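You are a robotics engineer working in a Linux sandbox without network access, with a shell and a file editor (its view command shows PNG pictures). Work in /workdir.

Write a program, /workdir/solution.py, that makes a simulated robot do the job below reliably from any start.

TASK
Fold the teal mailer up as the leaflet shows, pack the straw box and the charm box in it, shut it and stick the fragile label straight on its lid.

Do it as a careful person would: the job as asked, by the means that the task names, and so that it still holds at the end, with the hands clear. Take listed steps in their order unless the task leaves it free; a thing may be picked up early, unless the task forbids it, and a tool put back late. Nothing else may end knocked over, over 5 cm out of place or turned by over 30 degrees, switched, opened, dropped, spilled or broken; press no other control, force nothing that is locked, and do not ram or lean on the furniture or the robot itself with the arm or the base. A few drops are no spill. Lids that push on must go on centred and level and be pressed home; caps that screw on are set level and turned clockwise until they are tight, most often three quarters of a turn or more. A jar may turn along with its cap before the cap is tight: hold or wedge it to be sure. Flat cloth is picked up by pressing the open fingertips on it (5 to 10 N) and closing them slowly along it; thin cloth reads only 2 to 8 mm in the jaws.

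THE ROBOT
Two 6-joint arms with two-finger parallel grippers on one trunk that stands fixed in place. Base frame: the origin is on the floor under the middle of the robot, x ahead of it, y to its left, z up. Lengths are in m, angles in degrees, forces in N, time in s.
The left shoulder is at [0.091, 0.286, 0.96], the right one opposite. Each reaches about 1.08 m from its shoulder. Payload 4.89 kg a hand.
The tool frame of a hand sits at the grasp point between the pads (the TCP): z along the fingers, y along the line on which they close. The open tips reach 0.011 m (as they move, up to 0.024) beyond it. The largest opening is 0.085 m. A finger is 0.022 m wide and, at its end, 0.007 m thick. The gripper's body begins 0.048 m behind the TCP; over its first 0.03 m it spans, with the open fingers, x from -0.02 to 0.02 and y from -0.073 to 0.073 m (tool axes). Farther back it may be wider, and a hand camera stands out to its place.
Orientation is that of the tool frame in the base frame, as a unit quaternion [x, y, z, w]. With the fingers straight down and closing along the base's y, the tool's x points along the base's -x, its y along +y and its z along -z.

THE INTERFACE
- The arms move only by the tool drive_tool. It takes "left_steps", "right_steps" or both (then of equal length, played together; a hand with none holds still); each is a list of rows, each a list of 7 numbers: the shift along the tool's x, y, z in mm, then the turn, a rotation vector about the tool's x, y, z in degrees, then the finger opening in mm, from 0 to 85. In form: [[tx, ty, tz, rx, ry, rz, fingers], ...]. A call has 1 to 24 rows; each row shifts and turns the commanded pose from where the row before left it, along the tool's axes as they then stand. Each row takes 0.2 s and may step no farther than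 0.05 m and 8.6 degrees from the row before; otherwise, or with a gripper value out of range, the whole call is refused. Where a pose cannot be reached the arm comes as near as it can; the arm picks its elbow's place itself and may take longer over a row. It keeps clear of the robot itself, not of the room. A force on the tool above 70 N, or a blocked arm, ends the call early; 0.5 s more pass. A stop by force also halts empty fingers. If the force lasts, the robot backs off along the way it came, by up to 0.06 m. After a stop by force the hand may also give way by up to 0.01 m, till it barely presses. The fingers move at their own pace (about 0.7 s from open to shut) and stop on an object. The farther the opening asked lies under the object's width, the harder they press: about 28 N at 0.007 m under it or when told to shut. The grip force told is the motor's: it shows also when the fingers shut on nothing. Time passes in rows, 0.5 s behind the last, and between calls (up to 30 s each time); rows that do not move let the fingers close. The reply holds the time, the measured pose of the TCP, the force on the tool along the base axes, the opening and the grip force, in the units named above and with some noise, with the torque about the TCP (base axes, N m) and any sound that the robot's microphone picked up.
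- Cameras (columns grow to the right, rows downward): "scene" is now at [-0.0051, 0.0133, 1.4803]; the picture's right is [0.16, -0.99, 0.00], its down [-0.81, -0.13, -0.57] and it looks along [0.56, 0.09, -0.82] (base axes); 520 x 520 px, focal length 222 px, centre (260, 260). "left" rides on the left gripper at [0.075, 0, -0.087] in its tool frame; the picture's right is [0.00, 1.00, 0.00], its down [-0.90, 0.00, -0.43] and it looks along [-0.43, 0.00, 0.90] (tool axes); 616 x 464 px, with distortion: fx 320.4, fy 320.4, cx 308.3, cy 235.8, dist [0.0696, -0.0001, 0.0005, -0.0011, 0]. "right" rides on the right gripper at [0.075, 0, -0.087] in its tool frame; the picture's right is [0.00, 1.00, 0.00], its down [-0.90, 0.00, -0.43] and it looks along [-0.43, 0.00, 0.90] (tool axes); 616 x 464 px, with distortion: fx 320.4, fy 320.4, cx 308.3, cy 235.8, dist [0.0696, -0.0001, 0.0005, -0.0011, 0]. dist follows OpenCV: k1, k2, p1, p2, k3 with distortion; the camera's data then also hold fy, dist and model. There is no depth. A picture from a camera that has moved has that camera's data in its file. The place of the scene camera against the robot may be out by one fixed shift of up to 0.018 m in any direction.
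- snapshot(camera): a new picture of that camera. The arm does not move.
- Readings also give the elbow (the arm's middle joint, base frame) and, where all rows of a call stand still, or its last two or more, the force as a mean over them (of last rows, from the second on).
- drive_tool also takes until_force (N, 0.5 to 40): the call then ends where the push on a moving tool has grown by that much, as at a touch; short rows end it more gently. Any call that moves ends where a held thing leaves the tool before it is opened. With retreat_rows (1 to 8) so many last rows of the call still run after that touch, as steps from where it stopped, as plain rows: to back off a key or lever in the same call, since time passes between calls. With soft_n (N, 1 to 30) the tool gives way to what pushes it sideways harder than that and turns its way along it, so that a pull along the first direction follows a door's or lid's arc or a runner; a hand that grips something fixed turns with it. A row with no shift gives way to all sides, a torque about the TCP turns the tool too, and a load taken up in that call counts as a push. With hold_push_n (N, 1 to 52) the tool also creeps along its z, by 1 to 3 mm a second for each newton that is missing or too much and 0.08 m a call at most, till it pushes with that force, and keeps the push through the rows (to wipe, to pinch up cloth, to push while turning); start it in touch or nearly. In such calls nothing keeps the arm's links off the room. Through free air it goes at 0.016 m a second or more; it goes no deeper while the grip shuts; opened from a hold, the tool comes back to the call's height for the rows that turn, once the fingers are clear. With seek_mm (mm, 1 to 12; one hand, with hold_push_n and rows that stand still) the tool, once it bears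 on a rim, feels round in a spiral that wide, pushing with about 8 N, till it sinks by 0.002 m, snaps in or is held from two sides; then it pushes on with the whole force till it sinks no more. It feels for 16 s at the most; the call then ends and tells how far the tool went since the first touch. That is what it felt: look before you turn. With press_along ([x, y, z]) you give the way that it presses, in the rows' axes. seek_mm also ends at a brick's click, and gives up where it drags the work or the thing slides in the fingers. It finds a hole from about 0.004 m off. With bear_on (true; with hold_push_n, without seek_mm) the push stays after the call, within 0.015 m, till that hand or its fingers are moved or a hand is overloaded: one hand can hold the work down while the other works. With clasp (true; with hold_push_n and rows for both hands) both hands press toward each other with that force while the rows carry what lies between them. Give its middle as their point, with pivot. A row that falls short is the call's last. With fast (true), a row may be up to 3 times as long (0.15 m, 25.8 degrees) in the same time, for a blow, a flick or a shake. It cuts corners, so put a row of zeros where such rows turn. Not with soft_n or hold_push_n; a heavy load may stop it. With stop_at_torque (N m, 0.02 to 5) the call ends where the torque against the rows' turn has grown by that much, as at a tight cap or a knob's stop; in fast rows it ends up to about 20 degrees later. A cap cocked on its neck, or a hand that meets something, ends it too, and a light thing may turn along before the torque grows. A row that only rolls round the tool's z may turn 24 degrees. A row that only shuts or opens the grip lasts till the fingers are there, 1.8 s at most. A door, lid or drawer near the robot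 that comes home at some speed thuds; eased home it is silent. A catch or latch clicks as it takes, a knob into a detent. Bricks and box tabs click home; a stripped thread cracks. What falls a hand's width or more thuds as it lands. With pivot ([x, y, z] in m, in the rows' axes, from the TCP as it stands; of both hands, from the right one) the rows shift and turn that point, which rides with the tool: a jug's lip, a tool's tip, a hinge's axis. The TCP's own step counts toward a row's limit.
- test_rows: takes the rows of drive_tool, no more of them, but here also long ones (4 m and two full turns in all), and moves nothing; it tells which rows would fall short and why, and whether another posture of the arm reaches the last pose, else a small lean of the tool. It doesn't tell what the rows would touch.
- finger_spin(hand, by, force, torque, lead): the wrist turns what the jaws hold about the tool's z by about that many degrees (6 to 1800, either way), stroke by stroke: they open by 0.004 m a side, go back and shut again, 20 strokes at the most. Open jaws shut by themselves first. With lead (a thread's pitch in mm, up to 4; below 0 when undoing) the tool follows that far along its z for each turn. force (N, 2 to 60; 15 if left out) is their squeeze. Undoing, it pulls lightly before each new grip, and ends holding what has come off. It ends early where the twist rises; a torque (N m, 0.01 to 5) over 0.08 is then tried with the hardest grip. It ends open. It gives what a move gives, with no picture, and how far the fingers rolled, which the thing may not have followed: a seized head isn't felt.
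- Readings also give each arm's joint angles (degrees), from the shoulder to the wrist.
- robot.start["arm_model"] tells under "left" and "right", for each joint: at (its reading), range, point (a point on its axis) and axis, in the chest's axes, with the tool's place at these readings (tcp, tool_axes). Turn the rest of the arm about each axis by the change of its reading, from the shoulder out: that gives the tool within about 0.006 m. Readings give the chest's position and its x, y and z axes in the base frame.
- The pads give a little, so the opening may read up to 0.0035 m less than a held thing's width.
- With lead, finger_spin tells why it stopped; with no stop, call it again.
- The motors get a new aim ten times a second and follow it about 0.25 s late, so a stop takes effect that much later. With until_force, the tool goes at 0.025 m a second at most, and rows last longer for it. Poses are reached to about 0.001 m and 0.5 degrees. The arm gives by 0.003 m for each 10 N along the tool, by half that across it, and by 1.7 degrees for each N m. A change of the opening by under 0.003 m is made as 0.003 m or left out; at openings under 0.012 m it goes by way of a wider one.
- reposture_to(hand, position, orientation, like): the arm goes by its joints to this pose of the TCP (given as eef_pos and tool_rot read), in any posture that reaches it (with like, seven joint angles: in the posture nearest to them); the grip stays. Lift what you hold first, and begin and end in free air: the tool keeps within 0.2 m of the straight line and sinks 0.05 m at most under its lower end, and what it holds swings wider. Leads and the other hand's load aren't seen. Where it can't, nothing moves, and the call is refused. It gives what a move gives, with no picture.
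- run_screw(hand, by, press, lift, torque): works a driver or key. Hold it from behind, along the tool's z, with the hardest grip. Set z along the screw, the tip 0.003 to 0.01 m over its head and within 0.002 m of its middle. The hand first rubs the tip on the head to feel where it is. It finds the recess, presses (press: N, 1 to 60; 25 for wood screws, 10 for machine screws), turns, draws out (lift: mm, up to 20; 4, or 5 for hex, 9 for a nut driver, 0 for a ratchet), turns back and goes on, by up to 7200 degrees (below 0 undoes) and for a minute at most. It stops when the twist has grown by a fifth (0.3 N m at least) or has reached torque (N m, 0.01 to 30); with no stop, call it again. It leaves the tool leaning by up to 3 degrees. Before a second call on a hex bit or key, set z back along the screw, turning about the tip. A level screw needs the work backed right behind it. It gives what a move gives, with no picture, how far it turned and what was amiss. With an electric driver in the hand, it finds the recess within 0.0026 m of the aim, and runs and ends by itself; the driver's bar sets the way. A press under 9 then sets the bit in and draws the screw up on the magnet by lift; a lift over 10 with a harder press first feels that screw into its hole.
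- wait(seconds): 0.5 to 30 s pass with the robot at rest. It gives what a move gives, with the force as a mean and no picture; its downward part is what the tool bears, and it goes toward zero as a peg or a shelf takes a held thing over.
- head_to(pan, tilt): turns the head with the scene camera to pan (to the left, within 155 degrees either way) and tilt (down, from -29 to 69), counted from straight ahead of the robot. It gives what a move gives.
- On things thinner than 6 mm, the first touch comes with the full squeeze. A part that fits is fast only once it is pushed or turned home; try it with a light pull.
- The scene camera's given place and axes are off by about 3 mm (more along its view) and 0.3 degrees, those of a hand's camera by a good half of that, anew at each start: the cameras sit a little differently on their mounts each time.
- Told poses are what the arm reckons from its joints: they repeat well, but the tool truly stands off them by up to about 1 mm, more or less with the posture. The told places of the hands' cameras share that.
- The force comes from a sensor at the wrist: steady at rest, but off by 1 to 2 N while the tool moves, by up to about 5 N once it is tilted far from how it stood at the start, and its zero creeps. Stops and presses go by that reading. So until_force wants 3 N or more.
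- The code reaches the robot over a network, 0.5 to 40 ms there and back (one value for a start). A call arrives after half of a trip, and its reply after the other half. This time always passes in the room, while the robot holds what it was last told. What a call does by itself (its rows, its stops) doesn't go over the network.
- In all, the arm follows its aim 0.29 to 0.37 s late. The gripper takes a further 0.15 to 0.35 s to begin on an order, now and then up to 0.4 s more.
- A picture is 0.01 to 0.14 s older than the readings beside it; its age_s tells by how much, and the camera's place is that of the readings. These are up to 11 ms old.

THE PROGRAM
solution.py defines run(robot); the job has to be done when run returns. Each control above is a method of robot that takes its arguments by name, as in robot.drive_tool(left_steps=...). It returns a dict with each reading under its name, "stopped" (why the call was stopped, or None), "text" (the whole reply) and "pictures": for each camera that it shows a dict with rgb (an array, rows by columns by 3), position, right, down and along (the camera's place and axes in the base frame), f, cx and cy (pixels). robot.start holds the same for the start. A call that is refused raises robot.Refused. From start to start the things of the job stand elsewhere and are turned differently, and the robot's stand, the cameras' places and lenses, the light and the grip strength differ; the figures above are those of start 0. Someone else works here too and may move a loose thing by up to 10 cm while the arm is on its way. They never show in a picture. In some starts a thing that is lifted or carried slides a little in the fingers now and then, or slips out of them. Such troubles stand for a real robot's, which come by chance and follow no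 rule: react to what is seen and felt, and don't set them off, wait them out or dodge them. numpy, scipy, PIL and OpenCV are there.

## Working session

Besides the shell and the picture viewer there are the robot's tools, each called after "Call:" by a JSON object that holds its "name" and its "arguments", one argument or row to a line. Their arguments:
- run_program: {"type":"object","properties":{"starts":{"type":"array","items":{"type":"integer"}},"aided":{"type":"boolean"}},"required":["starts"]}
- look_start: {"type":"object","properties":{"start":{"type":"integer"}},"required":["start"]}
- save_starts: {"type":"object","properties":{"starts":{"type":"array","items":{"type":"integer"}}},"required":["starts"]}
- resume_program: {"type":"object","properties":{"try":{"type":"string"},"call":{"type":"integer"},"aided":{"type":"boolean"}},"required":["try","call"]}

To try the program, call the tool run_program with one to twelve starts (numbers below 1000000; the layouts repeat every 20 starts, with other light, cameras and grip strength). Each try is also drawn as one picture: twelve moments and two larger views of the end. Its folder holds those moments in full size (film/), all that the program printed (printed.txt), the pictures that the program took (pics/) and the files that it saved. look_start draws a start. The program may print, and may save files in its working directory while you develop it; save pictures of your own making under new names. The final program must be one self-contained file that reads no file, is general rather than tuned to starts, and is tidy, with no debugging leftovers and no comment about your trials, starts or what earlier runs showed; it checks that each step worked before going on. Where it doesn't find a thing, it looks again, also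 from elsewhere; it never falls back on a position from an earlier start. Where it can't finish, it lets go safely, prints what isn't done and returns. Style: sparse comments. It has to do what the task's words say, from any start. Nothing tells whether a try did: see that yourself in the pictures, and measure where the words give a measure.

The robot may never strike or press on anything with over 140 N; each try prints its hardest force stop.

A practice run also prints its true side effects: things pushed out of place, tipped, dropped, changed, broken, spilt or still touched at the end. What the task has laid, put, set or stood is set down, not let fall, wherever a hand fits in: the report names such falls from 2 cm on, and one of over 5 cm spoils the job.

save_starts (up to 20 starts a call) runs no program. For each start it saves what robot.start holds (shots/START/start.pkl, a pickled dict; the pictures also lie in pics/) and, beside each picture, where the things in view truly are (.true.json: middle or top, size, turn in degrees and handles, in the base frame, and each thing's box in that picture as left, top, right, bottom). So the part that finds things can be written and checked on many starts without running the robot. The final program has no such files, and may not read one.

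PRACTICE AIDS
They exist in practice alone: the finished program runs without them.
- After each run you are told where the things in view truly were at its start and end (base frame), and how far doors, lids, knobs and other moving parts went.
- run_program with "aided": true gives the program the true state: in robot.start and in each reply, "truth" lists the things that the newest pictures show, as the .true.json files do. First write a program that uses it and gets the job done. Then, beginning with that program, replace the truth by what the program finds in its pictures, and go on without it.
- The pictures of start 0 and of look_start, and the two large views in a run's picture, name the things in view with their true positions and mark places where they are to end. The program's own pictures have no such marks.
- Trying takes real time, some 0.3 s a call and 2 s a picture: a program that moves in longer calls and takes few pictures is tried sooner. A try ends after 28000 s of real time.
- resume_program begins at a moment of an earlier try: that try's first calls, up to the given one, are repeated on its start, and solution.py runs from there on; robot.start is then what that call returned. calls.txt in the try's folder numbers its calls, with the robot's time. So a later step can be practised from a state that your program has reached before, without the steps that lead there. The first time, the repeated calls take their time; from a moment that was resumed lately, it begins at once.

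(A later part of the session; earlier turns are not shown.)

```bash
cd /workdir && cat src/c_sight.py src/d_job.py
```

```text
def corners(xs, ys, zs):
    return np.array([(x, y, z) for x in xs for y in ys for z in zs], float)


def hand_parts(opening):
    """Convex pieces of a hand, in tool axes from between the fingertips."""
    parts = [corners((-56, 42), (-45, 45), (-100, -300)), corners((-22, 22), (-40, 40), (-58, -100)),
             corners((40, 102), (-20, 20), (-104, -142))]
    for g in (-1, 1):
        pad = corners((-12, 12), (g * opening / 2, g * (opening / 2 + 9)), (1, -24))
        joint = corners((-15, 15), (g * opening / 2.5, g * (opening * 0.62 + 23)), (-42,))
        parts += [np.r_[pad, joint], np.r_[joint, corners((-16, 16), (0, g * (64 + opening / 7)), (-84, -98))]]
    return parts


class Camera:
    """What is learnt of a camera: its shift and turn from the told place, and its colour cast."""

    def __init__(self, on_hand):
        self.mount, self.cast, self.greys = np.zeros(6), np.ones(3, np.float32), 2000
        self.slack = [1.5] * 3 + [0.15] * 3 if on_hand else [10] * 3 + [0.3] * 3
        self.noise = 1.3 if on_hand else 3.5

    def balanced(self, rgb):
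        top = rgb.max(2)
        grey = rgb[(rgb.min(2) > 0.72 * top) & (top > 60) & (top < 240)]
        if len(grey) > self.greys:
            self.cast, self.greys = np.median(grey / grey.mean(1, keepdims=True), axis=0), len(grey)
        return rgb / self.cast


class View:
    """One picture, undistorted and white-balanced, with the hands masked out."""

    def __init__(self, picture, camera, hands):
        self.camera = camera
        self.told = 1000 * vec(*picture["position"]), np.column_stack([picture[k] for k in ("right", "down", "along")])
        self.focal, self.centre = vec(picture["f"], picture.get("fy", picture["f"])), vec(picture["cx"], picture["cy"])
        lens = np.array([[self.focal[0], 0, self.centre[0]], [0, self.focal[1], self.centre[1]], [0, 0, 1]])
        framed = np.dstack([picture["rgb"], np.full(picture["rgb"].shape[:2], 255)]).astype(np.float32)
        framed = cv2.undistort(framed, lens, vec(*picture.get("dist", [0] * 5)))
        rgb = camera.balanced(cv2.GaussianBlur(framed[..., :3], (0, 0), 0.7))
        self.rgb, self.hsv = rgb, cv2.cvtColor(rgb / 255, cv2.COLOR_RGB2HSV)
        self.chroma = np.maximum(rgb[..., 1:].min(2) - rgb[..., 0], 0)
        self.teal = ((self.chroma > 0.27 * (rgb[..., 1] + 8)) & (np.abs(self.hsv[..., 0] - 182) < 14)).astype(np.float32)
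        blind = (framed[..., 3] < 250).astype(np.uint8)
        for tip, rot, opening in hands:
            for part in hand_parts(opening):
                points = tip + part @ rot.T
                if self.local(points)[:, 2].min() > 5:
                    outline = cv2.convexHull(self.project(points).astype(np.int32))
                    cv2.fillConvexPoly(blind, outline, 1)
        self.clear = 1 - cv2.dilate(blind, np.ones((5, 5), np.uint8)).astype(np.float32)

    def eye(self):
        (place, axes), mount = self.told, self.camera.mount
        return place + axes @ mount[:3], axes @ Rotation.from_rotvec(mount[3:], degrees=True).as_matrix()

    def local(self, points):
        place, axes = self.eye()
        return (points - place) @ axes

    def project(self, points):
        local = self.local(points)
        return local[..., :2] / np.maximum(local[..., 2:], 1) * self.focal + self.centre

    def rays(self, pixels):
        flat = (pixels - self.centre) / self.focal
        return np.concatenate([flat, np.ones_like(flat[..., :1])], -1) @ self.eye()[1].T

    def onto(self, pixels, height):
        """Where these pixels lie on the level plane at that height."""
        place, rays = self.eye()[0], self.rays(pixels)
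        return place + rays * (height - place[2]) / np.minimum(rays[..., 2:], -0.05)

    @staticmethod
    def sample(image, pixels):
        return cv2.remap(image, pixels.astype(np.float32), None, cv2.INTER_LINEAR)

    def plan(self, image, xs, ys, height):
        """The image as seen from straight above, for things at that height; rows follow xs, columns ys."""
        return self.sample(image, self.project(np.dstack(np.meshgrid(xs, ys, [height], indexing="ij"))))

    def scale(self, points):
        return self.focal[0] / np.maximum(self.local(points)[:, 2], 30)

    def nearest_steps(self, points, pixels, normals, reach):
        """Where teal ends along each normal, within `reach` mm: pixels off, whether it does, and pixels searched."""
        spans = np.minimum(np.hypot(2, reach * self.scale(points)), 40)
        offsets = np.arange(-int(spans.max()) - 3, int(spans.max()) + 4)
        line = pixels[:, None] + offsets[:, None] * normals[:, None]
        chroma, teal, clear = (self.sample(image, line) for image in (self.chroma, self.teal, self.clear))
        slope = (chroma[:, :-4] + chroma[:, 1:-3] - chroma[:, 3:-1] - chroma[:, 4:]) / 2
        strength = (slope / np.maximum(chroma[:, :-4], 12) * teal[:, :-4] * clear[:, 4:])[:, 1:-1]
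        away = np.abs(offsets[3:-3]) / spans[:, None]
        rows, best = np.arange(len(pixels)), np.argmax(strength * (1 - 0.4 * away) - 9 * (away > 1), 1)
        before, at, after = (slope[rows, best + k] for k in range(3))
        fine = np.clip((before - after) / np.minimum(2 * (before + after - 2 * at), -1e-3), -1, 1)
        return offsets[3:-3][best] + fine, strength[rows, best] > 0.3, spans


def card_model():
    """For each panel its bounding planes with their colours, and points along its rim with the way out."""
    solids, rim = [], []
    for index, (name, (parent, crease, out, outline)) in enumerate(PANELS.items()):
        creases = [(c, o) for n, (p, c, o, _) in PANELS.items() if p and name in (n, p)]
        points = np.array([vec(*p, 0) for p in outline])
        planes = [(*Z, CARD / 2, True), (*-Z, CARD / 2, True)]
        for a, b in zip(points, np.roll(points, -1, 0)):
            normal = np.cross(unit(b - a), Z)
            normal *= np.sign(normal @ (a - points.mean(0)))
            planes.append((*normal, normal @ a, any(abs((a - vec(*c, 0)) @ o) + abs((b - a) @ o) < 0.1 for c, o in creases)))
            count = int(np.linalg.norm(b - a) / 7)
            rim += [(index, *(a + (b - a) * (k + 0.5) / count), *unit(b - a), *normal) for k in range(count)]
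        solids.append(np.array(planes, float))
    rim = np.array(rim)
    return solids, rim[:, 0].astype(int), rim[:, 1:4], rim[:, 4:7], rim[:, 7:]


SOLIDS, RIM_PANEL, RIM_POINT, RIM_ALONG, RIM_OUT = card_model()
NAMES = list(PANELS)


def lineage(name):
    return [name, *lineage(PANELS[name][0])] if name else []


CARRIES = np.array([[joint in lineage(name) for joint in NAMES] for name in NAMES])


class Card:
    """The mailer as it stands: the frame of its floor and the angle of each fold."""

    def __init__(self, frame, angles):
        self.frame, self.angles = frame, dict(angles)
        placed = spread(angles)
        self.rots = np.array([frame.axes @ placed[name][0] for name in NAMES])
        self.shifts = np.array([frame.world(placed[name][1]) for name in NAMES])

    def outlines(self):
        return [np.array([(*p, 0) for p in PANELS[name][3]]) @ rot.T + shift
                for name, rot, shift in zip(NAMES, self.rots, self.shifts)]

    def cast(self, eye, rays):
        """Depth at which each ray meets the card, and whether it meets teal there rather than a cut edge."""
        depth, teal = np.full(len(rays), np.inf), np.zeros(len(rays), bool)
        for planes, rot, shift in zip(SOLIDS, self.rots, self.shifts):
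            normals = planes[:, :3] @ rot.T
            slopes = rays @ normals.T + 1e-12
            meets = (planes[:, 3] - normals @ (eye - shift)) / slopes
            entries = np.where(slopes < 0, meets, -np.inf)
            entry = entries.max(1)
            hit = (entry < np.where(slopes > 0, meets, np.inf).min(1)) & (entry < depth) & (entry > 0)
            depth[hit], teal[hit] = entry[hit], planes[entries[hit].argmax(1), 4]
        return depth, teal

    def edges(self, view):
        """Rim points at which the view should show teal ending: panel, point, pixel, and the way out in the picture."""
        panels, eye, rots = RIM_PANEL, view.eye()[0], self.rots[RIM_PANEL]
        points, along, out = (np.einsum("nij,nj->ni", rots, v) for v in (RIM_POINT, RIM_ALONG, RIM_OUT))
        points = points + self.shifts[panels]
        points += CARD / 2 * rots[:, :, 2] * np.sign(np.sum((eye - points) * rots[:, :, 2], 1, keepdims=True))
        pixels = view.project(points)
        normals = (view.project(points + along) - pixels) @ [[0, 1], [-1, 0]]
        normals *= np.sign(np.sum(normals * (view.project(points + out) - pixels), 1, keepdims=True))
        normals /= np.linalg.norm(normals, axis=1, keepdims=True) + 1e-9
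        clear = view.sample(view.clear, pixels[None])[0] > 0.99
        panels, points, pixels, normals = (v[clear] for v in (panels, points, pixels, normals))
        depth, teal = self.cast(eye, view.rays(np.r_[pixels - 2 * normals, pixels + 1.5 * normals]))
        nearer = view.local(points)[:, 2] - depth.reshape(2, -1)
        inside, outside = teal.reshape(2, -1)
        keep = inside & ~outside & (nearer.max(0, initial=-np.inf) < 8 + 0.03 * view.local(points)[:, 2])
        return panels[keep], points[keep], pixels[keep], normals[keep]

    def support(self, views):
        """For each rim point that should show, whether it does."""
        shown = [np.zeros(0, bool)]
        for view in views:
            _, points, pixels, normals = self.edges(view)
            if len(pixels):
                shown.append(view.nearest_steps(points, pixels, normals, 2)[1])
        return np.concatenate(shown)

    def evidence(self, views):
        """How much of the outline shows, less what is missing; rim points that overlap in a picture count once."""
        total = 0
        for view in views:
            _, points, pixels, normals = self.edges(view)
            if len(pixels):
                shown = view.nearest_steps(points, pixels, normals, 2)[1]
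                cells = pixels // (9 * view.scale(self.frame.origin[None]))
                total += len(np.unique(cells[shown], axis=0)) - 3 * len(np.unique(cells[~shown], axis=0))
        return total

    def scanned(self, views, joint, low, high):
        """The same card with that fold at the angle which the views bear out best."""
        cards = [self] + [Card(self.frame, {**self.angles, joint: angle}) for angle in np.arange(low, high + 1, 3.5)]
        return max(cards, key=lambda card: card.evidence(views) + 4 * (card is self))

    def equations(self, view, reach, cameras):
        """How far each rim point is off, how that changes with frame, folds and mounts, and how far was searched.

        All are in units of the point's noise."""
        panels, points, pixels, normals = self.edges(view)
        if not len(pixels):
            return np.zeros((0, 6 + len(NAMES) + 6 * len(cameras)))
        misses, found, spans = view.nearest_steps(points, pixels, normals, reach)
        pull = np.stack([np.sum((view.project(points + step) - pixels) * normals, 1) for step in np.eye(3)], 1)

        def twist(pivot):
            return np.radians(np.cross(points - pivot, pull))

        columns = [*pull.T, twist(self.frame.origin)[:, 2]]
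        for index, (_, crease, out, _) in enumerate(PANELS.values()):
            rot = self.rots[index]
            columns.append(CARRIES[panels, index] * (twist(rot @ vec(*crease, 0) + self.shifts[index]) @ rot @ np.cross(out, Z)))
        eye, axes = view.eye()
        for camera in cameras:
            columns += list(-np.c_[pull @ axes, twist(eye) @ axes].T * (camera is view.camera))
        noise = np.hypot(view.camera.noise, view.scale(points))
        return (np.array([*columns, misses, spans]) / noise).T[found]

    def fitted(self, views, slack, reaches=(14, 9, 5, 3, 2), cameras=()):
        """The card that fits the views best; `slack` tells how far each value may be off. Sets `cameras` right too."""
        mounts, values = [camera.mount for camera in cameras], ["x", "y", "z", "yaw", *NAMES]
        slack = {"x": 20, "y": 20, "yaw": 10, **slack}
        prior = 1 / np.concatenate([[slack.get(n, 0.01) for n in values], *(c.slack for c in cameras)]) ** 2
        card, moved = self, np.concatenate([np.zeros(4 + len(NAMES)), *mounts])
        for reach in reaches:
            table = np.vstack([card.equations(view, reach, cameras) for view in views])
            slopes, misses, spans = table[:, :-2], table[:, -2], table[:, -1]
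            change = np.zeros(len(prior))
            for part in np.geomspace(1, 0.35, 5):
                weights = 0.6 / (1 + ((misses - slopes @ change) / (part * spans)) ** 2) ** 2
                normal = slopes.T * weights @ slopes + np.diag(prior)
                change = np.linalg.solve(normal, slopes.T * weights @ misses - prior * moved)
            moved += change
            for mount, value in zip(mounts, moved[4 + len(NAMES):].reshape(-1, 6)):
                mount[:] = value
            card = Card(Frame(self.frame.origin + moved[:3], self.frame.yaw + moved[3]),
                        {n: self.angles.get(n, 0) + d for n, d in zip(NAMES[1:], moved[5:]) if n in self.angles or n in slack})
        return card

    def searched(self, view, yaws):
        """The same card at the place and turn on the table at which its outline covers the teal best."""
        height, cell = self.frame.origin[2], 5
        xs, ys, reach = np.arange(0, 1500, cell), np.arange(-950, 950, cell), 450 // cell
        teal = view.plan(np.where(view.clear, view.teal, 0.3).astype(np.float32), xs, ys, height)
        best = -np.inf, None
        for yaw in yaws:
            shape = np.zeros((2 * reach + 1,) * 2, np.float32)
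            for outline in Card(Frame(self.frame.origin, yaw), self.angles).outlines():
                cells = (view.onto(view.project(outline), height) - self.frame.origin)[:, 1::-1] / cell + reach
                cv2.fillConvexPoly(shape, np.round(cells).astype(np.int32), 1)
            scores = cv2.filter2D(teal - 0.4, -1, 2 * shape - cv2.dilate(shape, np.ones((9, 9))))
            row, column = np.unravel_index(scores.argmax(), scores.shape)
            best = max(best, (scores.max(), (xs[row], ys[column], yaw)), key=lambda b: b[0])
        x, y, yaw = best[1]
        return Card(Frame((x, y, height), yaw), self.angles)


def greens(view):
    r, g, b = cv2.split(cv2.GaussianBlur(view.rgb, (0, 0), 0.6))
    return [np.minimum(g - b, g - r) / (g + 10) > level for level in (0.1, 0.15, 0.21)]


def purples(view):
    r, g, b = cv2.split(cv2.GaussianBlur(view.rgb, (0, 0), 0.6))
    return [np.minimum(b - g, 2 * r - 1.6 * g) / (b + 10) > level for level in (0.12, 0.2, 0.28)]


def oranges(view):
    hue, saturation, value = cv2.split(view.hsv)
    red, yellow = np.abs(wrap(hue - 28)) < 42, np.abs(hue - 56) < 10
    return [(red & (saturation > level) | yellow & (saturation > 0.4)) & (value > least) for level, least in ((0.66, 0.38), (0.72, 0.2))]


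THINGS = {"straw box": (greens, (150, 45, 18)), "charm box": (purples, (70, 50, 20)), "label": (oranges, (90, 90, 0))}
FEEDER_TOP = 75
FEEDER = corners((-60, 60), (-21, 97), (0,))


def block(size):
    return corners((-size[0] / 2, size[0] / 2), (-size[1] / 2, size[1] / 2), (0, size[2]))


def patches(masks):
    for mask in masks:
        mask = cv2.morphologyEx(mask.astype(np.uint8), cv2.MORPH_OPEN, np.ones((3, 3)))
        numbers, _ = ndimage.label(cv2.dilate(mask, np.ones((5, 5))))
        for number in np.flatnonzero(np.bincount(numbers[mask > 0]) > 40):
            yield np.argwhere((numbers == number) & (mask > 0))[:, ::-1]


def locate(view, name, foot):
    """The frame of a thing that lies flat with its foot at that height, or None if the view does not show it whole."""
    colours, size = THINGS[name]
    ways = np.array([(cos(a), sin(a)) for a in range(0, 360, 6)])
    best = 1, None
    for pixels in patches(colours(view)):
        points = view.onto(pixels, foot + size[2])
        centre, (across, along), angle = cv2.minAreaRect(points[:, :2].astype(np.float32))
        if not 0.6 < max(across, along) / size[0] < 1.6 or view.sample(view.clear, pixels[None, :30000]).mean() < 0.8:
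            continue
        extents = (pixels @ ways.T).max(0) + 0.4

        def misses(pose):
            return (view.project(Frame((*pose[:2], foot), pose[2]).world(block(size))) @ ways.T).max(0) - extents

        fit = least_squares(misses, (*centre, angle + 90 * (along > across)), loss="soft_l1")
        frame = Frame((*fit.x[:2], foot), wrap(fit.x[2] + 90, 90 if size[0] == size[1] else 180) - 90)
        outline = cv2.convexHull(view.project(frame.world(block(size))).astype(np.float32))
        area = cv2.contourArea(outline)
        error = np.abs(fit.fun).mean() / (1.2 + np.sqrt(area) / 50)
        if error < best[0] and len(pixels) > 0.4 * area:
            best = error, frame
    return best[1]


def table_edge(view, frame):
    """How far ahead of the robot the table begins: the first long, straight step in brightness before the mailer."""
    xs, ys = frame.origin[0] - np.arange(0.0, 400), frame.origin[1] + np.arange(-450, 451, 10)
    height = frame.origin[2]
    light = np.log(view.plan(view.rgb.sum(2), xs, ys, height) + 30)
    bare = view.plan(view.clear * (1 - cv2.dilate(view.teal, np.ones((5, 5)))), xs, ys, height) > 0.99
    slopes = np.ma.array(ndimage.gaussian_filter1d(light, 2, 0, order=1), mask=~bare)
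    strength = np.abs(np.ma.median(slopes, 1).filled(0)) * (bare.sum(1) > 12)
    peaks = np.flatnonzero((strength == ndimage.maximum_filter1d(strength, 11)) & (strength > 0.25 * strength.max()))
    return xs[peaks[0]] if len(peaks) else None


TABLE = 740
UPRIGHT = tool()


def leaning(angle, azimuth, roll=0):
    """Tool axes that lean toward the azimuth (0 in front, 90 to the right), with the camera on the low side."""
    return turn(Z, azimuth) @ tool(front=angle, roll=roll)


def moved(waypoint, shift):
    return waypoint[0] + shift, *waypoint[1:]


def ramp(keys, steps):
    """The keys with more between them, so that no value changes by more than its step."""
    keys = np.array(keys, float)
    filled = [keys[0]]
    for a, b in zip(keys, keys[1:]):
        filled += list(np.linspace(a, b, int(np.ceil(np.max(np.abs(b - a) / steps))) + 1)[1:])
    return filled


def arc(waypoint_at, start, end, step=10):
    return [waypoint_at(angle) for angle in ramp([start, end], step)[1:]]


def perch(hand, height=200):
    """Where a hand waits and looks at the mailer."""
    return vec(SIGN[hand] * 205, -55, height), leaning(20, SIGN[hand] * 75), 0


class Job:
    """What is known of the table, and the moves that all steps share.

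    A waypoint is a fingertip point, tool axes and an opening, in the mailer's frame unless another is given."""

    def __init__(self, robot):
        self.rig = Rig(robot)
        self.cameras = {name: Camera(name in HANDS) for name in ("scene", *HANDS)}
        self.card = Card(Frame((650, 0, TABLE), -90), {})
        self.edge = None
        self.things = {}
        self.locked = {}
        self.ways_out = {}

    @property
    def frame(self):
        return self.card.frame

    def angle(self, *joints):
        return sum(self.card.angles.get(joint, 0) for joint in joints)

    def force(self, hand):
        return self.rig.force(hand) @ self.frame.axes

    def go(self, paths, frame=None, **options):
        poses = {hand: [(frame or self.frame).pose(*w) for w in (path if isinstance(path, list) else [path])]
                 for hand, path in paths.items()}
        self.drive(poses, **options)

    def drive(self, poses, **options):
        if not self.rig.move(poses, **options):
            raise Failed(self.rig.reply["stopped"] or "a pose is out of reach")

    def park(self, height=200):
        self.go({hand: perch(hand, height) for hand in HANDS if hand not in self.ways_out})

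    def view(self, camera, picture=None):
        hands = [(self.rig.tip(hand), self.rig.pose(hand)[1], self.rig.opening(hand)) for hand in HANDS]
        return View(picture or self.rig.picture(camera), self.cameras[camera], hands)

    def look(self, expected=None):
        """Finds the mailer anew. `expected` gives the likely angle, least and most, of the folds that were worked."""
        expected = expected or {}
        folded = {joint: angle for joint, angle in self.card.angles.items() if abs(angle) > 6}
        guess = Card(self.frame, {**folded, **{joint: span[0] for joint, span in expected.items()}, **self.locked})
        slack = {joint: 0.5 if joint in self.locked else 15 if joint in expected else 4 if joint in folded else 2
                 for joint in NAMES[1:]}
        for height in (None, 290):
            if height:
                self.park(height)
            views = [self.view(camera) for camera in self.cameras]
            for lost in (False, True):
                card = guess
                if lost:
                    card = card.searched(views[0], self.frame.yaw + np.arange(-40, 41, 5)).fitted(views[:1], {}, (12, 8, 4))
                card = card.fitted(views, slack)
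                for joint, (_, least, most) in expected.items():
                    card = card.scanned(views, joint, least, most)
                card = card.fitted(views, slack, (8, 5, 3, 2))
                shown = card.support(views)
                if shown.sum() > max(30, 0.65 * len(shown)):
                    self.card = card
                    return views
        raise Failed("the mailer does not look as it should")

    def hold(self, hand, place, axes, opening, force, above=40, lean=0 * Z):
        """Presses the flat card on the table with the fingertips."""
        point = vec(*place, CARD + 11 * abs(axes[2, 0]) + (opening / 2 + 3.8) * abs(axes[2, 1]))
        self.go({hand: [(point + up * Z, axes, opening) for up in (above, 15, 5)]})
        zero = self.force(hand)
        loose = min(85, opening + 5) if opening else 0
        self.ways_out[hand] = [self.frame.pose(point + up * Z, axes, loose) for up in (0, 5, 40, 140)]
        push = -0.2 * force * (Z + axes[:, 2] * axes[2, 2])
        self.go({hand: [(point + part * push, axes, opening) for part in (0, 0.5, 1)]})
        push -= (force * Z - lean - self.force(hand) + zero) * (0.25, 0.3, 0.4)
        self.go({hand: (point + push, axes, opening)})

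    def pinch(self, hand, way_in, thickness):
        """Comes in along the waypoints, takes the wall that stands at the last, and bears down on it a little."""
        point, axes, opening = way_in[-1]
        self.go({hand: way_in[:-1]})
        self.go({hand: way_in[-1]}, step=20)
        self.ways_out[hand] = [self.frame.pose(point, axes, 0)] + [self.frame.pose(*w) for w in way_in[::-1]]
        self.go({hand: [(point, axes, 0)] * 2 + [(point - down * Z, axes, 0) for down in (2, 4)]})
        if abs(self.rig.opening(hand) - thickness) > 2.2:
            raise Failed("the wall is not in the jaws")

    def let_go(self, hand):
        self.drive({hand: self.ways_out.pop(hand)})

    def withdraw(self):
        """Frees both hands from wherever they stopped and takes them back to their perches."""
        rig = self.rig
        for hand in sorted(HANDS, key=lambda h: h in self.ways_out):
            if hand in self.ways_out:
                rig.move({hand: self.ways_out.pop(hand)})
            else:
                rig.settle(hand)
                if rig.opening(hand) > 2:
                    rig.grip(hand, min(85, rig.opening(hand) + 8))
                rig.move({hand: rig.shifted(hand, -50 * rig.aim[hand][1][:, 2])}, step=15)
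            rig.move({hand: rig.shifted(hand, max(0, self.frame.origin[2] + 200 - rig.tip(hand)[2]) * Z)}, step=25)
        for hand in HANDS:
            rig.move({hand: self.frame.pose(*perch(hand))})

    def attempt(self, step, *arguments):
        """Runs a step; if it fails, frees the hands and tells why."""
        try:
            step(self, *arguments)
        except Failed as error:
            self.withdraw()
            return str(error)
        return None

    def ensure(self, what, step, done, expected=None, tries=3):
        """Runs the step and looks, until it is seen to be done."""
        for _ in range(tries):
            trouble = self.attempt(*step)
            self.look(expected)
            if done():
                return
        raise Failed(f"{what} ({trouble or 'it did not stay'})")
```

```bash
cd /workdir && cat src/e_place.py src/f_fold.py
```

```text
OVERHANG_AT = 105


def survey(job):
    """Finds the flat mailer, the table's edge and the loose things, and sets the scene camera right."""
    rig = job.rig
    scene = job.view("scene", rig.robot.start["pictures"]["scene"])
    for height in (240, 290, 200):
        card = job.card.searched(scene, np.arange(-270, 90, 5))
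        above = Frame((np.clip(card.frame.origin[0] + 30, 550, 800), card.frame.origin[1], TABLE), -90)
        job.go({hand: ((SIGN[hand] * 240, 0, height), UPRIGHT, 0) for hand in HANDS}, above)
        views = {camera: job.view(camera) for camera in job.cameras}
        scene, near = views["scene"], [views[hand] for hand in HANDS]
        card = card.searched(scene, card.frame.yaw + np.arange(-40, 41, 5)).fitted([scene], {}, (12, 8, 4))
        card = card.fitted(near, {"z": 10}, (25, 16, 10, 5, 3))
        if card.support(near).mean() > 0.75:
            job.card = card.fitted([scene, *near], {"z": 3}, (8, 5, 3, 2, 2), [scene.camera])
            job.edge = table_edge(scene, job.frame)
            for name in THINGS:
                spot(job, name, [*near, scene])
            if job.edge and len(job.things) == len(THINGS):
                return
    raise Failed("the mailer, the boxes and the label were not all found")


def spot(job, name, views):
    for view in views:
        frame = locate(view, name, job.frame.origin[2] + FEEDER_TOP * (name == "label"))
        if frame:
            job.things[name] = frame
            return frame
    return None


def footprint(job, name):
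    return job.things[name].world(FEEDER if name == "label" else block(THINGS[name][1]))[:, :2]


def working_place(job):
    """Square to the table, with the front wall over its edge and room for the hands on both sides."""
    least, most = -200, 200
    for name in THINGS:
        ys, room = footprint(job, name)[:, 1], 310 if name == "label" else 280
        if ys.mean() < job.frame.origin[1]:
            least = max(least, ys.max() + room)
        else:
            most = min(most, ys.min() - room)
    y = np.clip(0, least, most) if least < most else (least + most) / 2
    return Frame((job.edge + OVERHANG_AT, y, job.frame.origin[2]), -90)


def route(job, goal, notches):
    """Frames along the bowed way to the goal that keeps the blank farthest from the other things."""
    start, cell = job.frame, 4
    free = np.ones((400, 500), np.uint8)
    for name in THINGS:
        cv2.fillConvexPoly(free, cv2.convexHull((footprint(job, name)[:, ::-1] / cell + (250, 0)).astype(np.int32)), 0)
    room = cell * (ndimage.distance_transform_edt(free) - ndimage.distance_transform_edt(1 - free))

    def frames(bow):
        return [Frame(start.origin + (goal.origin - start.origin) * t + 4 * t * (1 - t) * bow,
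                      start.yaw + wrap(goal.yaw - start.yaw) * t) for t in np.linspace(0, 1, 13)[1:]]

    def cost(bow):
        total = np.linalg.norm(bow) + 10 * max(bow[0], 0)
        for frame in frames(bow):
            cells = frame.world(RIM_POINT)[:, :2] / cell + (0, 250)
            total += max(0, 25 - ndimage.map_coordinates(room, cells.T, order=1, mode="nearest").min()) ** 2
            total += max(0, job.edge + 15 - frame.world(notches)[:, 0].min()) ** 2
        return total

    return frames(min((vec(x, y, 0) for x in range(-60, 21, 20) for y in range(-75, 76, 15)), key=cost))


def slide(job):
    """Cages the blank between two fingertips in opposite notches and slides it to the working place."""
    way = 1 if wrap(job.frame.yaw + 90) < 0 else -1
    notch = {hand: SIGN[hand] * vec(177, way * 80.5, 0) for hand in HANDS}
    aside = {hand: SIGN[hand] * vec(9, way * 9, 0) for hand in HANDS}
    for height in (110, 60):
        job.go({hand: (notch[hand] + aside[hand] + height * Z, UPRIGHT, 0) for hand in HANDS})
    before = job.frame
    job.look()
    if np.linalg.norm(job.frame.origin - before.origin) > 25:
        raise Failed("the mailer was moved")
    job.go({hand: [(notch[hand] + aside[hand] + up * Z, UPRIGHT, 0) for up in (40, 15, 6)] for hand in HANDS})
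    zero = {hand: job.force(hand) for hand in HANDS}
    depth = dict.fromkeys(HANDS, -1.5)
    for _ in range(8):
        loose = [hand for hand in HANDS if (job.force(hand) - zero[hand])[2] < 2]
        if not loose:
            break
        depth.update({hand: depth[hand] + 1.5 for hand in loose})
        job.go({hand: (notch[hand] + aside[hand] - depth[hand] * Z, UPRIGHT, 0) for hand in loose})
    heights = [job.rig.tip(hand)[2] + (job.force(hand) - zero[hand])[2] / 8 for hand in HANDS]
    if loose or np.ptp(heights) > 2.5:
        raise Failed("a fingertip is not on the table")
    job.go({hand: (notch[hand] - depth[hand] * Z, UPRIGHT, 0) for hand in HANDS}, step=5)
    goal = working_place(job)
    slack = goal.origin - job.frame.origin
    frames = route(job, Frame(goal.origin + np.clip(slack, -6, 6), goal.yaw), np.array(list(notch.values())))
    job.drive({hand: [f.pose(notch[hand] - depth[hand] * Z, UPRIGHT) for f in frames] for hand in HANDS}, step=15)
    job.go({hand: [(notch[hand] + aside[hand] / 2 + up * Z, UPRIGHT, 0) for up in (0, 20, 110)] for hand in HANDS}, frames[-1])
    job.card = Card(Frame((*goal.origin[:2], np.mean(heights)), goal.yaw), job.card.angles)
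    job.park()


def in_place(job):
    goal = working_place(job)
    ahead, aside, _ = job.frame.origin - goal.origin
    return -12 < ahead < 8 and abs(aside) < 15 and abs(wrap(job.frame.yaw - goal.yaw)) < 5


def calibrate(job):
    """Sets the cameras right from views of the flat blank with the hands rolled different ways."""
    views = [job.view(camera) for camera in job.cameras]
    for x, y, azimuth in ((150, 40, 170), (150, 20, 60), (190, -40, -40)):
        job.go({hand: ((SIGN[hand] * x, y, 170), leaning(0, SIGN[hand] * azimuth), 0) for hand in HANDS}, twist=8.5)
        views += [job.view(hand) for hand in HANDS]
    job.park()
    cameras = list(job.cameras.values())
    before = [camera.mount.copy() for camera in cameras]
    card = job.card.fitted(views, {}, (8, 5, 3, 2, 2), cameras)
    if min(card.support([view]).mean() for view in views) > 0.7:
        job.card = card
        return True
    for camera, mount in zip(cameras, before):
        camera.mount = mount
    job.look()
    return False


LID_TOP = 66


def wedge(crease, angles, offsets, depths, leans):
    """Waypoints by fold angle for a finger that leans to the front and has its face on the panel's free edge."""
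    def at(angle, gap=0):
        offset, depth, lean = (np.interp(angle, angles, values) for values in (offsets, depths, leans))
        axes = leaning(lean, 0)
        radius = crease.reach - depth * sin(min(angle + lean, 90)) + 11 * cos(angle + lean)
        return crease.behind(angle, radius, offset, axes) + crease.axes(angle)[0] * (gap - 1.5 * (angle < 40)), axes, 0
    return at


def break_back(job):
    """Holds the back wall down and lifts the floor by the overhanging front, so that the lid stands up a little."""
    at = wedge(Crease((0, 66.5, 1.5), -Y, 198, 104), (0, 60), (30, 30), (15, 15), (30, 15))
    axes = leaning(30, -90)
    job.go({"left": ((-25, 98, 120), axes, 35), "right": moved(at(0, 15), 120 * Z)})
    job.hold("left", (25, 98), axes, 35, 25, lean=-4 * Y)
    job.go({"right": [moved(at(0, 15), 25 * Z), at(0, 15)]}, step=25)
    job.go({"right": [at(0, 5), at(0), *arc(at, 0, 20, 3), *arc(at, 20, 62, 7)]})
    job.rig.wait(4)
    job.go({"right": [*arc(at, 62, 22), at(18, 25), ((70, -150, 150), UPRIGHT, 0), perch("right")]})
    job.let_go("left")
    job.park()
    hold_floor(job)


def hold_floor(job):
    if "right" not in job.ways_out:
        axes = leaning(44, 25)
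        job.go({"right": ((75, -46, 160), axes, 20)})
        job.hold("right", (75, -46), axes, 20, 20, above=70)


def raise_back(job):
    """Gets a finger under the tuck flap from the side and swings the lid over."""
    crease, start = Crease((0, 66.5, 1.5), Y, 253, 93), job.angle("back") - 8

    def at(angle, gap=0):
        radius, azimuth, offset = (np.interp(angle, (17, 50, 100), v) for v in ((226, 220, 212), (62, 90, 90), (82, 78, 75)))
        axes = leaning(45, -azimuth)
        return crease.behind(angle, radius, -offset, axes, gap), axes, 0

    hold_floor(job)
    job.go({"left": ((-220, 170, 200), leaning(30, -70), 0)})
    job.go({"left": [moved(at(start, 3), vec(-90, 0, 70)), moved(at(start, 3), -45 * X), at(start, 3)]}, step=25)
    job.go({"left": arc(at, start, 132, 7)})
    job.rig.wait(5)
    job.go({"left": [*arc(at, 132, 66), moved(at(62), -160 * X), perch("left")]})
    job.let_go("right")
    job.park()


def fold_front(job):
    """Folds the front wall till its ears meet the side walls, as card springs back by nearly half."""
    at = wedge(Crease((0, -66.5, 1.5), -Y, 65.5, 104), (0, 60, 80, 115), (28, 28, 40, 62), (15, 15, 16, 18), (28, 20, 20, 25))
    axes = leaning(30, -90)
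    job.go({"left": ((-20, 0, 140), axes, 0), "right": moved(at(0, 15), 140 * Z)})
    job.hold("left", (10, 28), axes, 0, 28, lean=-5 * Y)
    job.go({"right": [moved(at(0, 15), 25 * Z), at(0, 15)]}, step=25)
    job.go({"right": [at(0, 5), at(0), *arc(at, 0, 30, 5), *arc(at, 30, 130)]})
    job.go({"right": arc(at, 130, 145, 3)})
    job.rig.wait(6)
    job.go({"right": [*arc(at, 145, 70, 19), moved(at(68), -15 * Y), moved(at(68), vec(0, -15, 100)), perch("right")]})
    job.let_go("left")
    job.park()


def fold_back(job):
    """Tips the lid forward from behind, slides down to the back wall and folds that far past upright."""
    crease, start = Crease((0, 66.5, 1.5), Y, 253, 93), job.angle("back") - 8
    holder = leaning(6, 90)

    def at(angle, radius, lean=0, gap=0):
        axes = leaning(lean, -90, 2 * lean - 90)
        return crease.behind(angle, radius, -1.7 * lean, axes, gap), axes, 0

    behind, clear = at(start, 222, 45, 3), at(80, 222, 45, 3)
    job.go({"right": ((222, -10, 150), holder, 70), "left": ((-240, behind[0][1], 230), behind[1], 0)})
    job.hold("right", (220, 0), holder, 70, 28)
    job.go({"left": [moved(behind, -45 * X), behind]}, step=25)
    job.go({"left": [at(*key) for key in ramp([(start, 222, 45), (100, 222, 45), (130, 230, 0), (130, 52, 0)], (7, 17, 4))]})
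    job.go({"left": [at(angle, 52) for angle in ramp([130, 163], 4.2)]})
    job.rig.wait(6)
    keys = [(163, 52, 0), (130, 52, 0), (125, 230, 0), (100, 222, 45), (80, 222, 45)]
    job.go({"left": [*(at(*key) for key in ramp(keys, (10, 90, 4))), clear, moved(clear, -150 * X), perch("left")]})
    job.let_go("right")
    job.park()


def hold_front(job, hand):
    if hand in job.ways_out:
        return
    if job.ways_out:
        job.let_go(OTHER[hand])
        job.park()
        job.look({"front": (83, 70, 95)})

    def at(tilt, height, opening):
        rot = turn(X, tilt)
        return vec(SIGN[hand] * 45, -66.5, 1.5) + rot @ (height * Z), rot @ leaning(25, SIGN[hand] * 90), opening

    job.pinch(hand, [at(np.clip(90 - job.angle("front"), 0, 14), height, 44) for height in (150, 80, 46, 36)], CARD)
    job.go({hand: at(-1, 32, 0)}, twist=4)
    job.ways_out[hand] = [job.frame.pose(*at(0, *key)) for key in ((36, 0), (36, 36), (46, 36), (80, 36), (150, 36))]


def fold_ear(job, hand, wall):
    """Sweeps an ear in with a fingertip while the other hand holds the front wall."""
    g, end = SIGN[hand], -1 if wall == "front" else 1
    crease = Crease((g * 104.8, end * 66.5, 1.5), g * X, 63, 70, -end * Y)
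    hold_front(job, OTHER[hand])

    def at(angle, radius, height, right, front, gap=0):
        axes = tool(g * right, front)
        return crease.behind(angle, radius, height, axes, gap), axes, 0

    if wall == "front":
        keys = [(-15, 46, 30, 0, 10), (0, 46, 30, 0, 10), (90, 46, 32, 0, 0), (163, 50, 30, 0, 0)]
        first = at(*keys[0], gap=6)
        job.go({hand: [moved(first, 120 * Z), moved(first, 15 * Z), first]})
    else:
        keys = [(-42, 52, 16, 35, 0), (0, 54, 15, 35, 5), (30, 54, 16, 32, 15), (90, 50, 24, 18, 22), (125, 50, 22, 6, 24),
                (168, 52, 14, 0, 24)]
        first = at(*keys[0], gap=6)
        job.go({hand: [((g * 235, 20, 150), first[1], 0), moved(first, vec(g * 70, 0, 85)), moved(first, vec(g * 12, 0, 15)), first]})
    path = [at(*key) for key in ramp(keys, (10, 9, 9, 7, 7))]
    job.go({hand: path})
    job.rig.wait(5)
    between_ears = vec(g * 205, 0, 200), leaning(20, g * 90), 0
    job.go({hand: [*path[-2:-7:-2], moved(path[-6], 50 * Z), moved(path[-6], vec(0, -end * 20, 110)), between_ears]})


def tuck_point(job, x, depth):
    """The point of the standing tuck flap that lies so far under its top edge, and the flap's tilt."""
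    index = NAMES.index("tuck")
    point = job.frame.local(job.card.rots[index] @ vec(x, 320 - depth, 0) + job.card.shifts[index])
    return point, turn(X, job.angle("back", "lid", "tuck") - 90)


def hold_tuck(job, hand):
    g = SIGN[hand]
    point, tilt = tuck_point(job, g * 40, 33)
    axes = tilt @ leaning(25, g * 90)
    job.pinch(hand, [(vec(g * 200, 0, 290), axes, 45), (point - 90 * axes[:, 2] + 10 * Z, axes, 45),
                     (point - 45 * axes[:, 2], axes, 45), (point, axes, 45)], CARD)


def set_back(job, hand, angle):
    """Takes the lid by its top and leans the back wall to that angle."""
    hold_tuck(job, hand)
    hinge, swing = job.frame.world((0, 66.5, 1.5)), angle - job.angle("back")

    def swung(pose, part=1):
        rot = turn(job.frame.axes[:, 0], swing * part)
        return hinge + rot @ (pose[0] - hinge), rot @ pose[1], pose[2]

    way_out = job.ways_out[hand]
    job.drive({hand: [swung(way_out[0], part) for part in np.linspace(0, 1, 5)]})
    job.rig.wait(2)
    job.ways_out[hand] = [swung(pose) for pose in way_out[:-1]] + way_out[-1:]
    job.let_go(hand)
    job.park()


def hold_side(job, hand):
    if hand in job.ways_out:
        return
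    if job.ways_out:
        job.let_go(OTHER[hand])
        job.park()
        job.look()
    job.pinch(hand, [(vec(SIGN[hand] * 105, 0, up), UPRIGHT, 26) for up in (150, 80, 38)], 9.7)


def pry(job, hand, y):
    """Lifts the flat inner wall by pushing on its cut edge and swinging that up."""
    g = SIGN[hand]
    axes, crease = leaning(0, g * 90), Crease((g * 177, y, 0), g * X, 66.5, 61)
    level = 0

    def at(angle, bite):
        return crease.base + (crease.reach - bite) * crease.axes(angle)[0] + 11 * crease.out + level * Z, axes, 0

    beside = at(0, -7)
    job.go({hand: [moved(beside, up * Z) for up in (100, 20, 4)]})
    zero = job.force(hand)
    job.go({hand: [moved(beside, up * Z) for up in (1, -1)]})
    level = np.clip(((job.force(hand) - zero)[2] - 2) / 2.5 - 1, -2.5, 2)
    bite = 6
    job.go({hand: [at(0, b) for b in (-3, 0, 3, bite)]})
    for _ in range(4):
        push = (job.force(hand) - zero) @ crease.out
        if push > 14:
            break
        bite += min(4, (15 - push) / 1.8)
        job.go({hand: at(0, bite)})
    job.go({hand: [*arc(lambda a: at(a, bite), 0, 16, 2.7), *arc(lambda a: at(a, bite), 16, 55, 5.6)]})
    job.rig.wait(3)
    job.go({hand: [*arc(lambda a: at(a, bite), 55, 30, 9), at(30, -4), at(27, -14), moved(at(30, -14), 70 * Z), perch(hand)]})


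def roll_side(job, hand):
    """Stands the outer wall up, then rolls the inner wall over the ears between the open jaws and squeezes."""
    g, y = SIGN[hand], -5

    def under(outer, inner, radius, gap=0):
        lean, swing, offset = (np.interp(outer, (10, 50), values) for values in ((40, 45), (15, 0), (-42, y)))
        axes, mirror = turn(Z, -g * swing) @ tool(g * lean), vec(g, 1, 1)
        rot, shift = spread({"right outer": outer, "right top": inner / 4})["right top"]
        crease = Crease(mirror * (rot @ vec(180, 0, 0) + shift), mirror * rot[:, 0], 63.5, 61, mirror * rot[:, 2])
        return crease.behind(inner * 3 / 4, radius, offset, axes, gap), axes, 0

    def astride(top, inner, radius, opening=None):
        total = top + inner
        lean = min(45, (180 - total) / 2)
        normal, across, back = vec(cos(total), sin(total)), vec(cos(lean), -sin(lean)), vec(sin(lean), cos(lean))
        touch = vec(108.3, 66.5) + 6.7 * vec(-sin(top), cos(top)) + radius * vec(-sin(total), cos(total)) + 1.5 * normal
        if opening is None:
            opening = max(9.7, (109.8 - touch[0]) / cos(lean)) if total >= 90 else 31
        touch -= min(0, -3.8 * across @ normal, (2 * back - 7.5 * across) @ normal) * normal
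        x, z = touch + opening / 2 * across
        return vec(g * x, y, z), tool(g * lean), opening

    def jaws(opening, z, lean=0, wall=109.8):
        return vec(g * (wall - opening / 2), y, z), tool(g * lean), opening

    start = min(24, job.angle(*(f"{hand} {part}" for part in ("outer", "top", "inner"))) + 1)
    first = under(0, start, 52, 2)
    job.go({hand: [moved(first, vec(g * 14, 0, up)) for up in (90, 30)]})
    job.go({hand: [moved(first, vec(g * 14, 0, 2)), first]}, step=15)
    # sliding toward the crease under load would fold the inner wall instead, so the finger steps back to go deeper
    for keys in ([(0, start, 52), (4, 42, 45), (88, 45, 45)], [(88, 45, 45), (38, 30, 45), (38, 30, 13), (90, 32, 13)]):
        job.go({hand: [under(*key) for key in ramp(keys, (7, 6, 16))]})
    job.go({hand: [astride(8, 30, 13, opening) for opening in (10, 20, 31)]})
    keys = [(8, 35, 14), (50, 40, 14), (90, 40, 14), (72, 48, 30), (72, 50, 46), (72, 86, 46)]
    for leg in zip(keys, keys[1:]):
        job.go({hand: [astride(*key) for key in ramp(leg, (6, 6, 4))[1:]]})
    job.go({hand: [jaws(27, 24, 3), jaws(28.5, 24, -4, 112.4)]})
    job.go({hand: [jaws(opening, 26.8 - opening / 10, -4, 112.4) for opening in (25, 22, 19, 16, 13)]})
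    job.go({hand: [(*jaws(9.7, 25)[:2], 0)] * 2})
    if not 7 < job.rig.opening(hand) < 13:
        raise Failed("the wall is not in the jaws")
    job.rig.grip(hand, 13)


def seat_side(job, hand, clicks):
    """Presses the wall's top down with the palm till both tabs click; the jaws only guide, as a firm grip would not slide."""
    axes, x = tool(front=33), SIGN[hand] * 105.3
    for opening, depth in ((8.8, -6), (8.2, -8), (9.4, -8), (7.6, -11), (8.8, -11)):
        job.go({hand: ((x, 30, 21), axes, 13)})
        job.rig.grip(hand, opening)
        job.go({hand: [((x, 30, z), axes, opening) for z in (*np.linspace(17, depth, 8), depth, depth, 4, 11)]})
        if job.rig.clicks >= clicks:
            break
    job.go({hand: [((x, 30, 14), axes, 16), ((x, 30, 22), axes, 26), ((x, 0, 75), axes, 26), ((x, -30, 130), axes, 26), perch(hand)]})


def fold_wing(job, hand):
    """Sweeps a lid wing in with a fingertip while the other hand holds the lid's top."""
    g = SIGN[hand]
    hold_tuck(job, OTHER[hand])
    crease = Crease((g * 97.3, job.frame.local(job.card.outlines()[NAMES.index("lid")].mean(0))[1], 140), g * X, 56.7, 50, -Y)

    def at(angle, radius, front, gap=0):
        axes = tool(g * 35, front)
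        return crease.behind(angle, radius, 0, axes, gap), axes, 0

    path = [at(*key) for key in ramp([(-10, 44, 0), (90, 44, 0), (130, 46, 5), (168, 48, 10)], (10, 9, 7))]
    first = at(-10, 44, 0, 6)
    job.go({hand: [((g * 250, 30, 190), first[1], 0), moved(first, vec(g * 80, 0, 40)), moved(first, vec(g * 30, 0, 10)), first]})
    job.go({hand: path})
    job.rig.wait(6)
    job.go({hand: [*path[-2:-10:-2], moved(path[-10], vec(g * 30, 0, 10)), perch(hand, 260)]})
    job.let_go(OTHER[hand])
    job.park(260)


def nearer_hand(job):
    return "left" if job.frame.origin[1] > 0 else "right"


def fold_tuck(job):
    """Presses on the tuck flap's top edge with a flat fingertip until it buckles forward, and folds it down."""
    hand = nearer_hand(job)
    hinge, start = tuck_point(job, 0, 58.8)[0], job.angle("back", "lid", "tuck") - 90

    def at(angle, gap=0, lid=0):
        if angle < 90:
            reach = vec(0, -58.8 * sin(angle), 58.8 * cos(angle) + 1.5 * sin(angle))
        else:
            reach = vec(0, -11 - 47 * sin(angle), 47 * cos(angle) + 1.5)
        return hinge + reach + vec(0, -129.7 * sin(lid), 129.7 * (cos(lid) - 1) + gap), UPRIGHT, 0

    job.go({hand: [((SIGN[hand] * 150, 10, 290), UPRIGHT, 0), at(start, 25), at(start, 3)]})
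    opening = [(0, 0, 0), (0, -3, 0), (3, -3, 2), (6, -3, 4), (10, -3, 5), (16, -2, 4), (21, -2, 3), (26, -2, 2), (31, -2, 1)]
    job.go({hand: [at(max(angle, start), gap, lid) for angle, gap, lid in opening]})
    job.go({hand: arc(at, max(start, 30), 118, 7.5)})
    job.rig.wait(5)
    job.go({hand: [*arc(at, 118, 60, 20), at(60, 30), perch(hand, 330)]})
    job.park(330)


def shut(job):
    """Steers the tuck flap inside the front wall in the V of the open jaws, with a fingertip behind the box as a stop."""
    hand = nearer_hand(job)
    g, opening = SIGN[hand], 50
    way_in = [(vec(-g * x, y, z), tool(-g * 45), 0) for x, y, z in ((200, 70, 150), (138, 92, 52), (88, 92, 22), (88, 80, 22))]
    job.go({OTHER[hand]: way_in})
    job.ways_out[OTHER[hand]] = [job.frame.pose(*w) for w in way_in[::-1]]
    hinge = vec(-g * 70, 66.5, 66.5)

    def die(lid, tuck, lean):
        along, across = vec(0, sin(lean), -cos(lean)), vec(0, cos(lean), sin(lean))
        knee = hinge + 129.7 * vec(0, -sin(lid), cos(lid)) + 1.5 / cos(tuck / 2) * vec(0, cos(lid + tuck / 2), sin(lid + tuck / 2))
        rear, front = np.tan(np.radians([lid - lean, 180 - lid - tuck + lean]))
        depth = opening / (rear + front)
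        return knee + depth * along + (depth * rear - opening / 2) * across, turn(X, lean) @ leaning(0, g * 90), opening

    def press(lid, lean=0):
        touch = hinge + 84.7 * vec(0, -sin(lid), cos(lid)) + 1.5 * vec(0, cos(lid), sin(lid))
        return touch - opening / 2 * vec(0, cos(lean), sin(lean)), turn(X, lean) @ leaning(0, g * 90), opening

    keys = ramp([(0, 102, 0), (30, 100, 0), (55, 112, 20), (62, 115, 25), (69, 114, 25)], 4)
    keys = [key for key in keys if key[0] > job.angle("lid") - 6]
    if keys:
        lid, tuck, lean = keys[0]
        first = die(lid, 91, lean)
        way_in = [(first[0] + 2 * Y - up * first[1][:, 2], *first[1:]) for up in (65, 35, 15, 0)]
        job.go({hand: [((g * 100, 20, 280), first[1], opening), *way_in[:2]]})
        job.go({hand: [*way_in[2:], moved(die(lid, tuck, lean), Y)]})
        job.go({hand: [*(die(*key) for key in keys[1:]), *(press(*key) for key in ((69, 20), (70, 12), (72, 5)))]})
    else:
        job.go({hand: [moved(press(70), vec(g * 150, 0, 80)), moved(press(70), 40 * Z)]})
    job.go({hand: [press(lid) for lid in (76, 80, 84, 88, 90, 92, 94)]})
    job.rig.wait(8)
    if job.frame.local(job.rig.tip(hand))[2] > LID_TOP + 3.5:
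        raise Failed("the lid does not go down")
    job.go({hand: [press(lid) for lid in (90, 85, 80, 70, 55)]})
    job.let_go(OTHER[hand])
    job.park()
```

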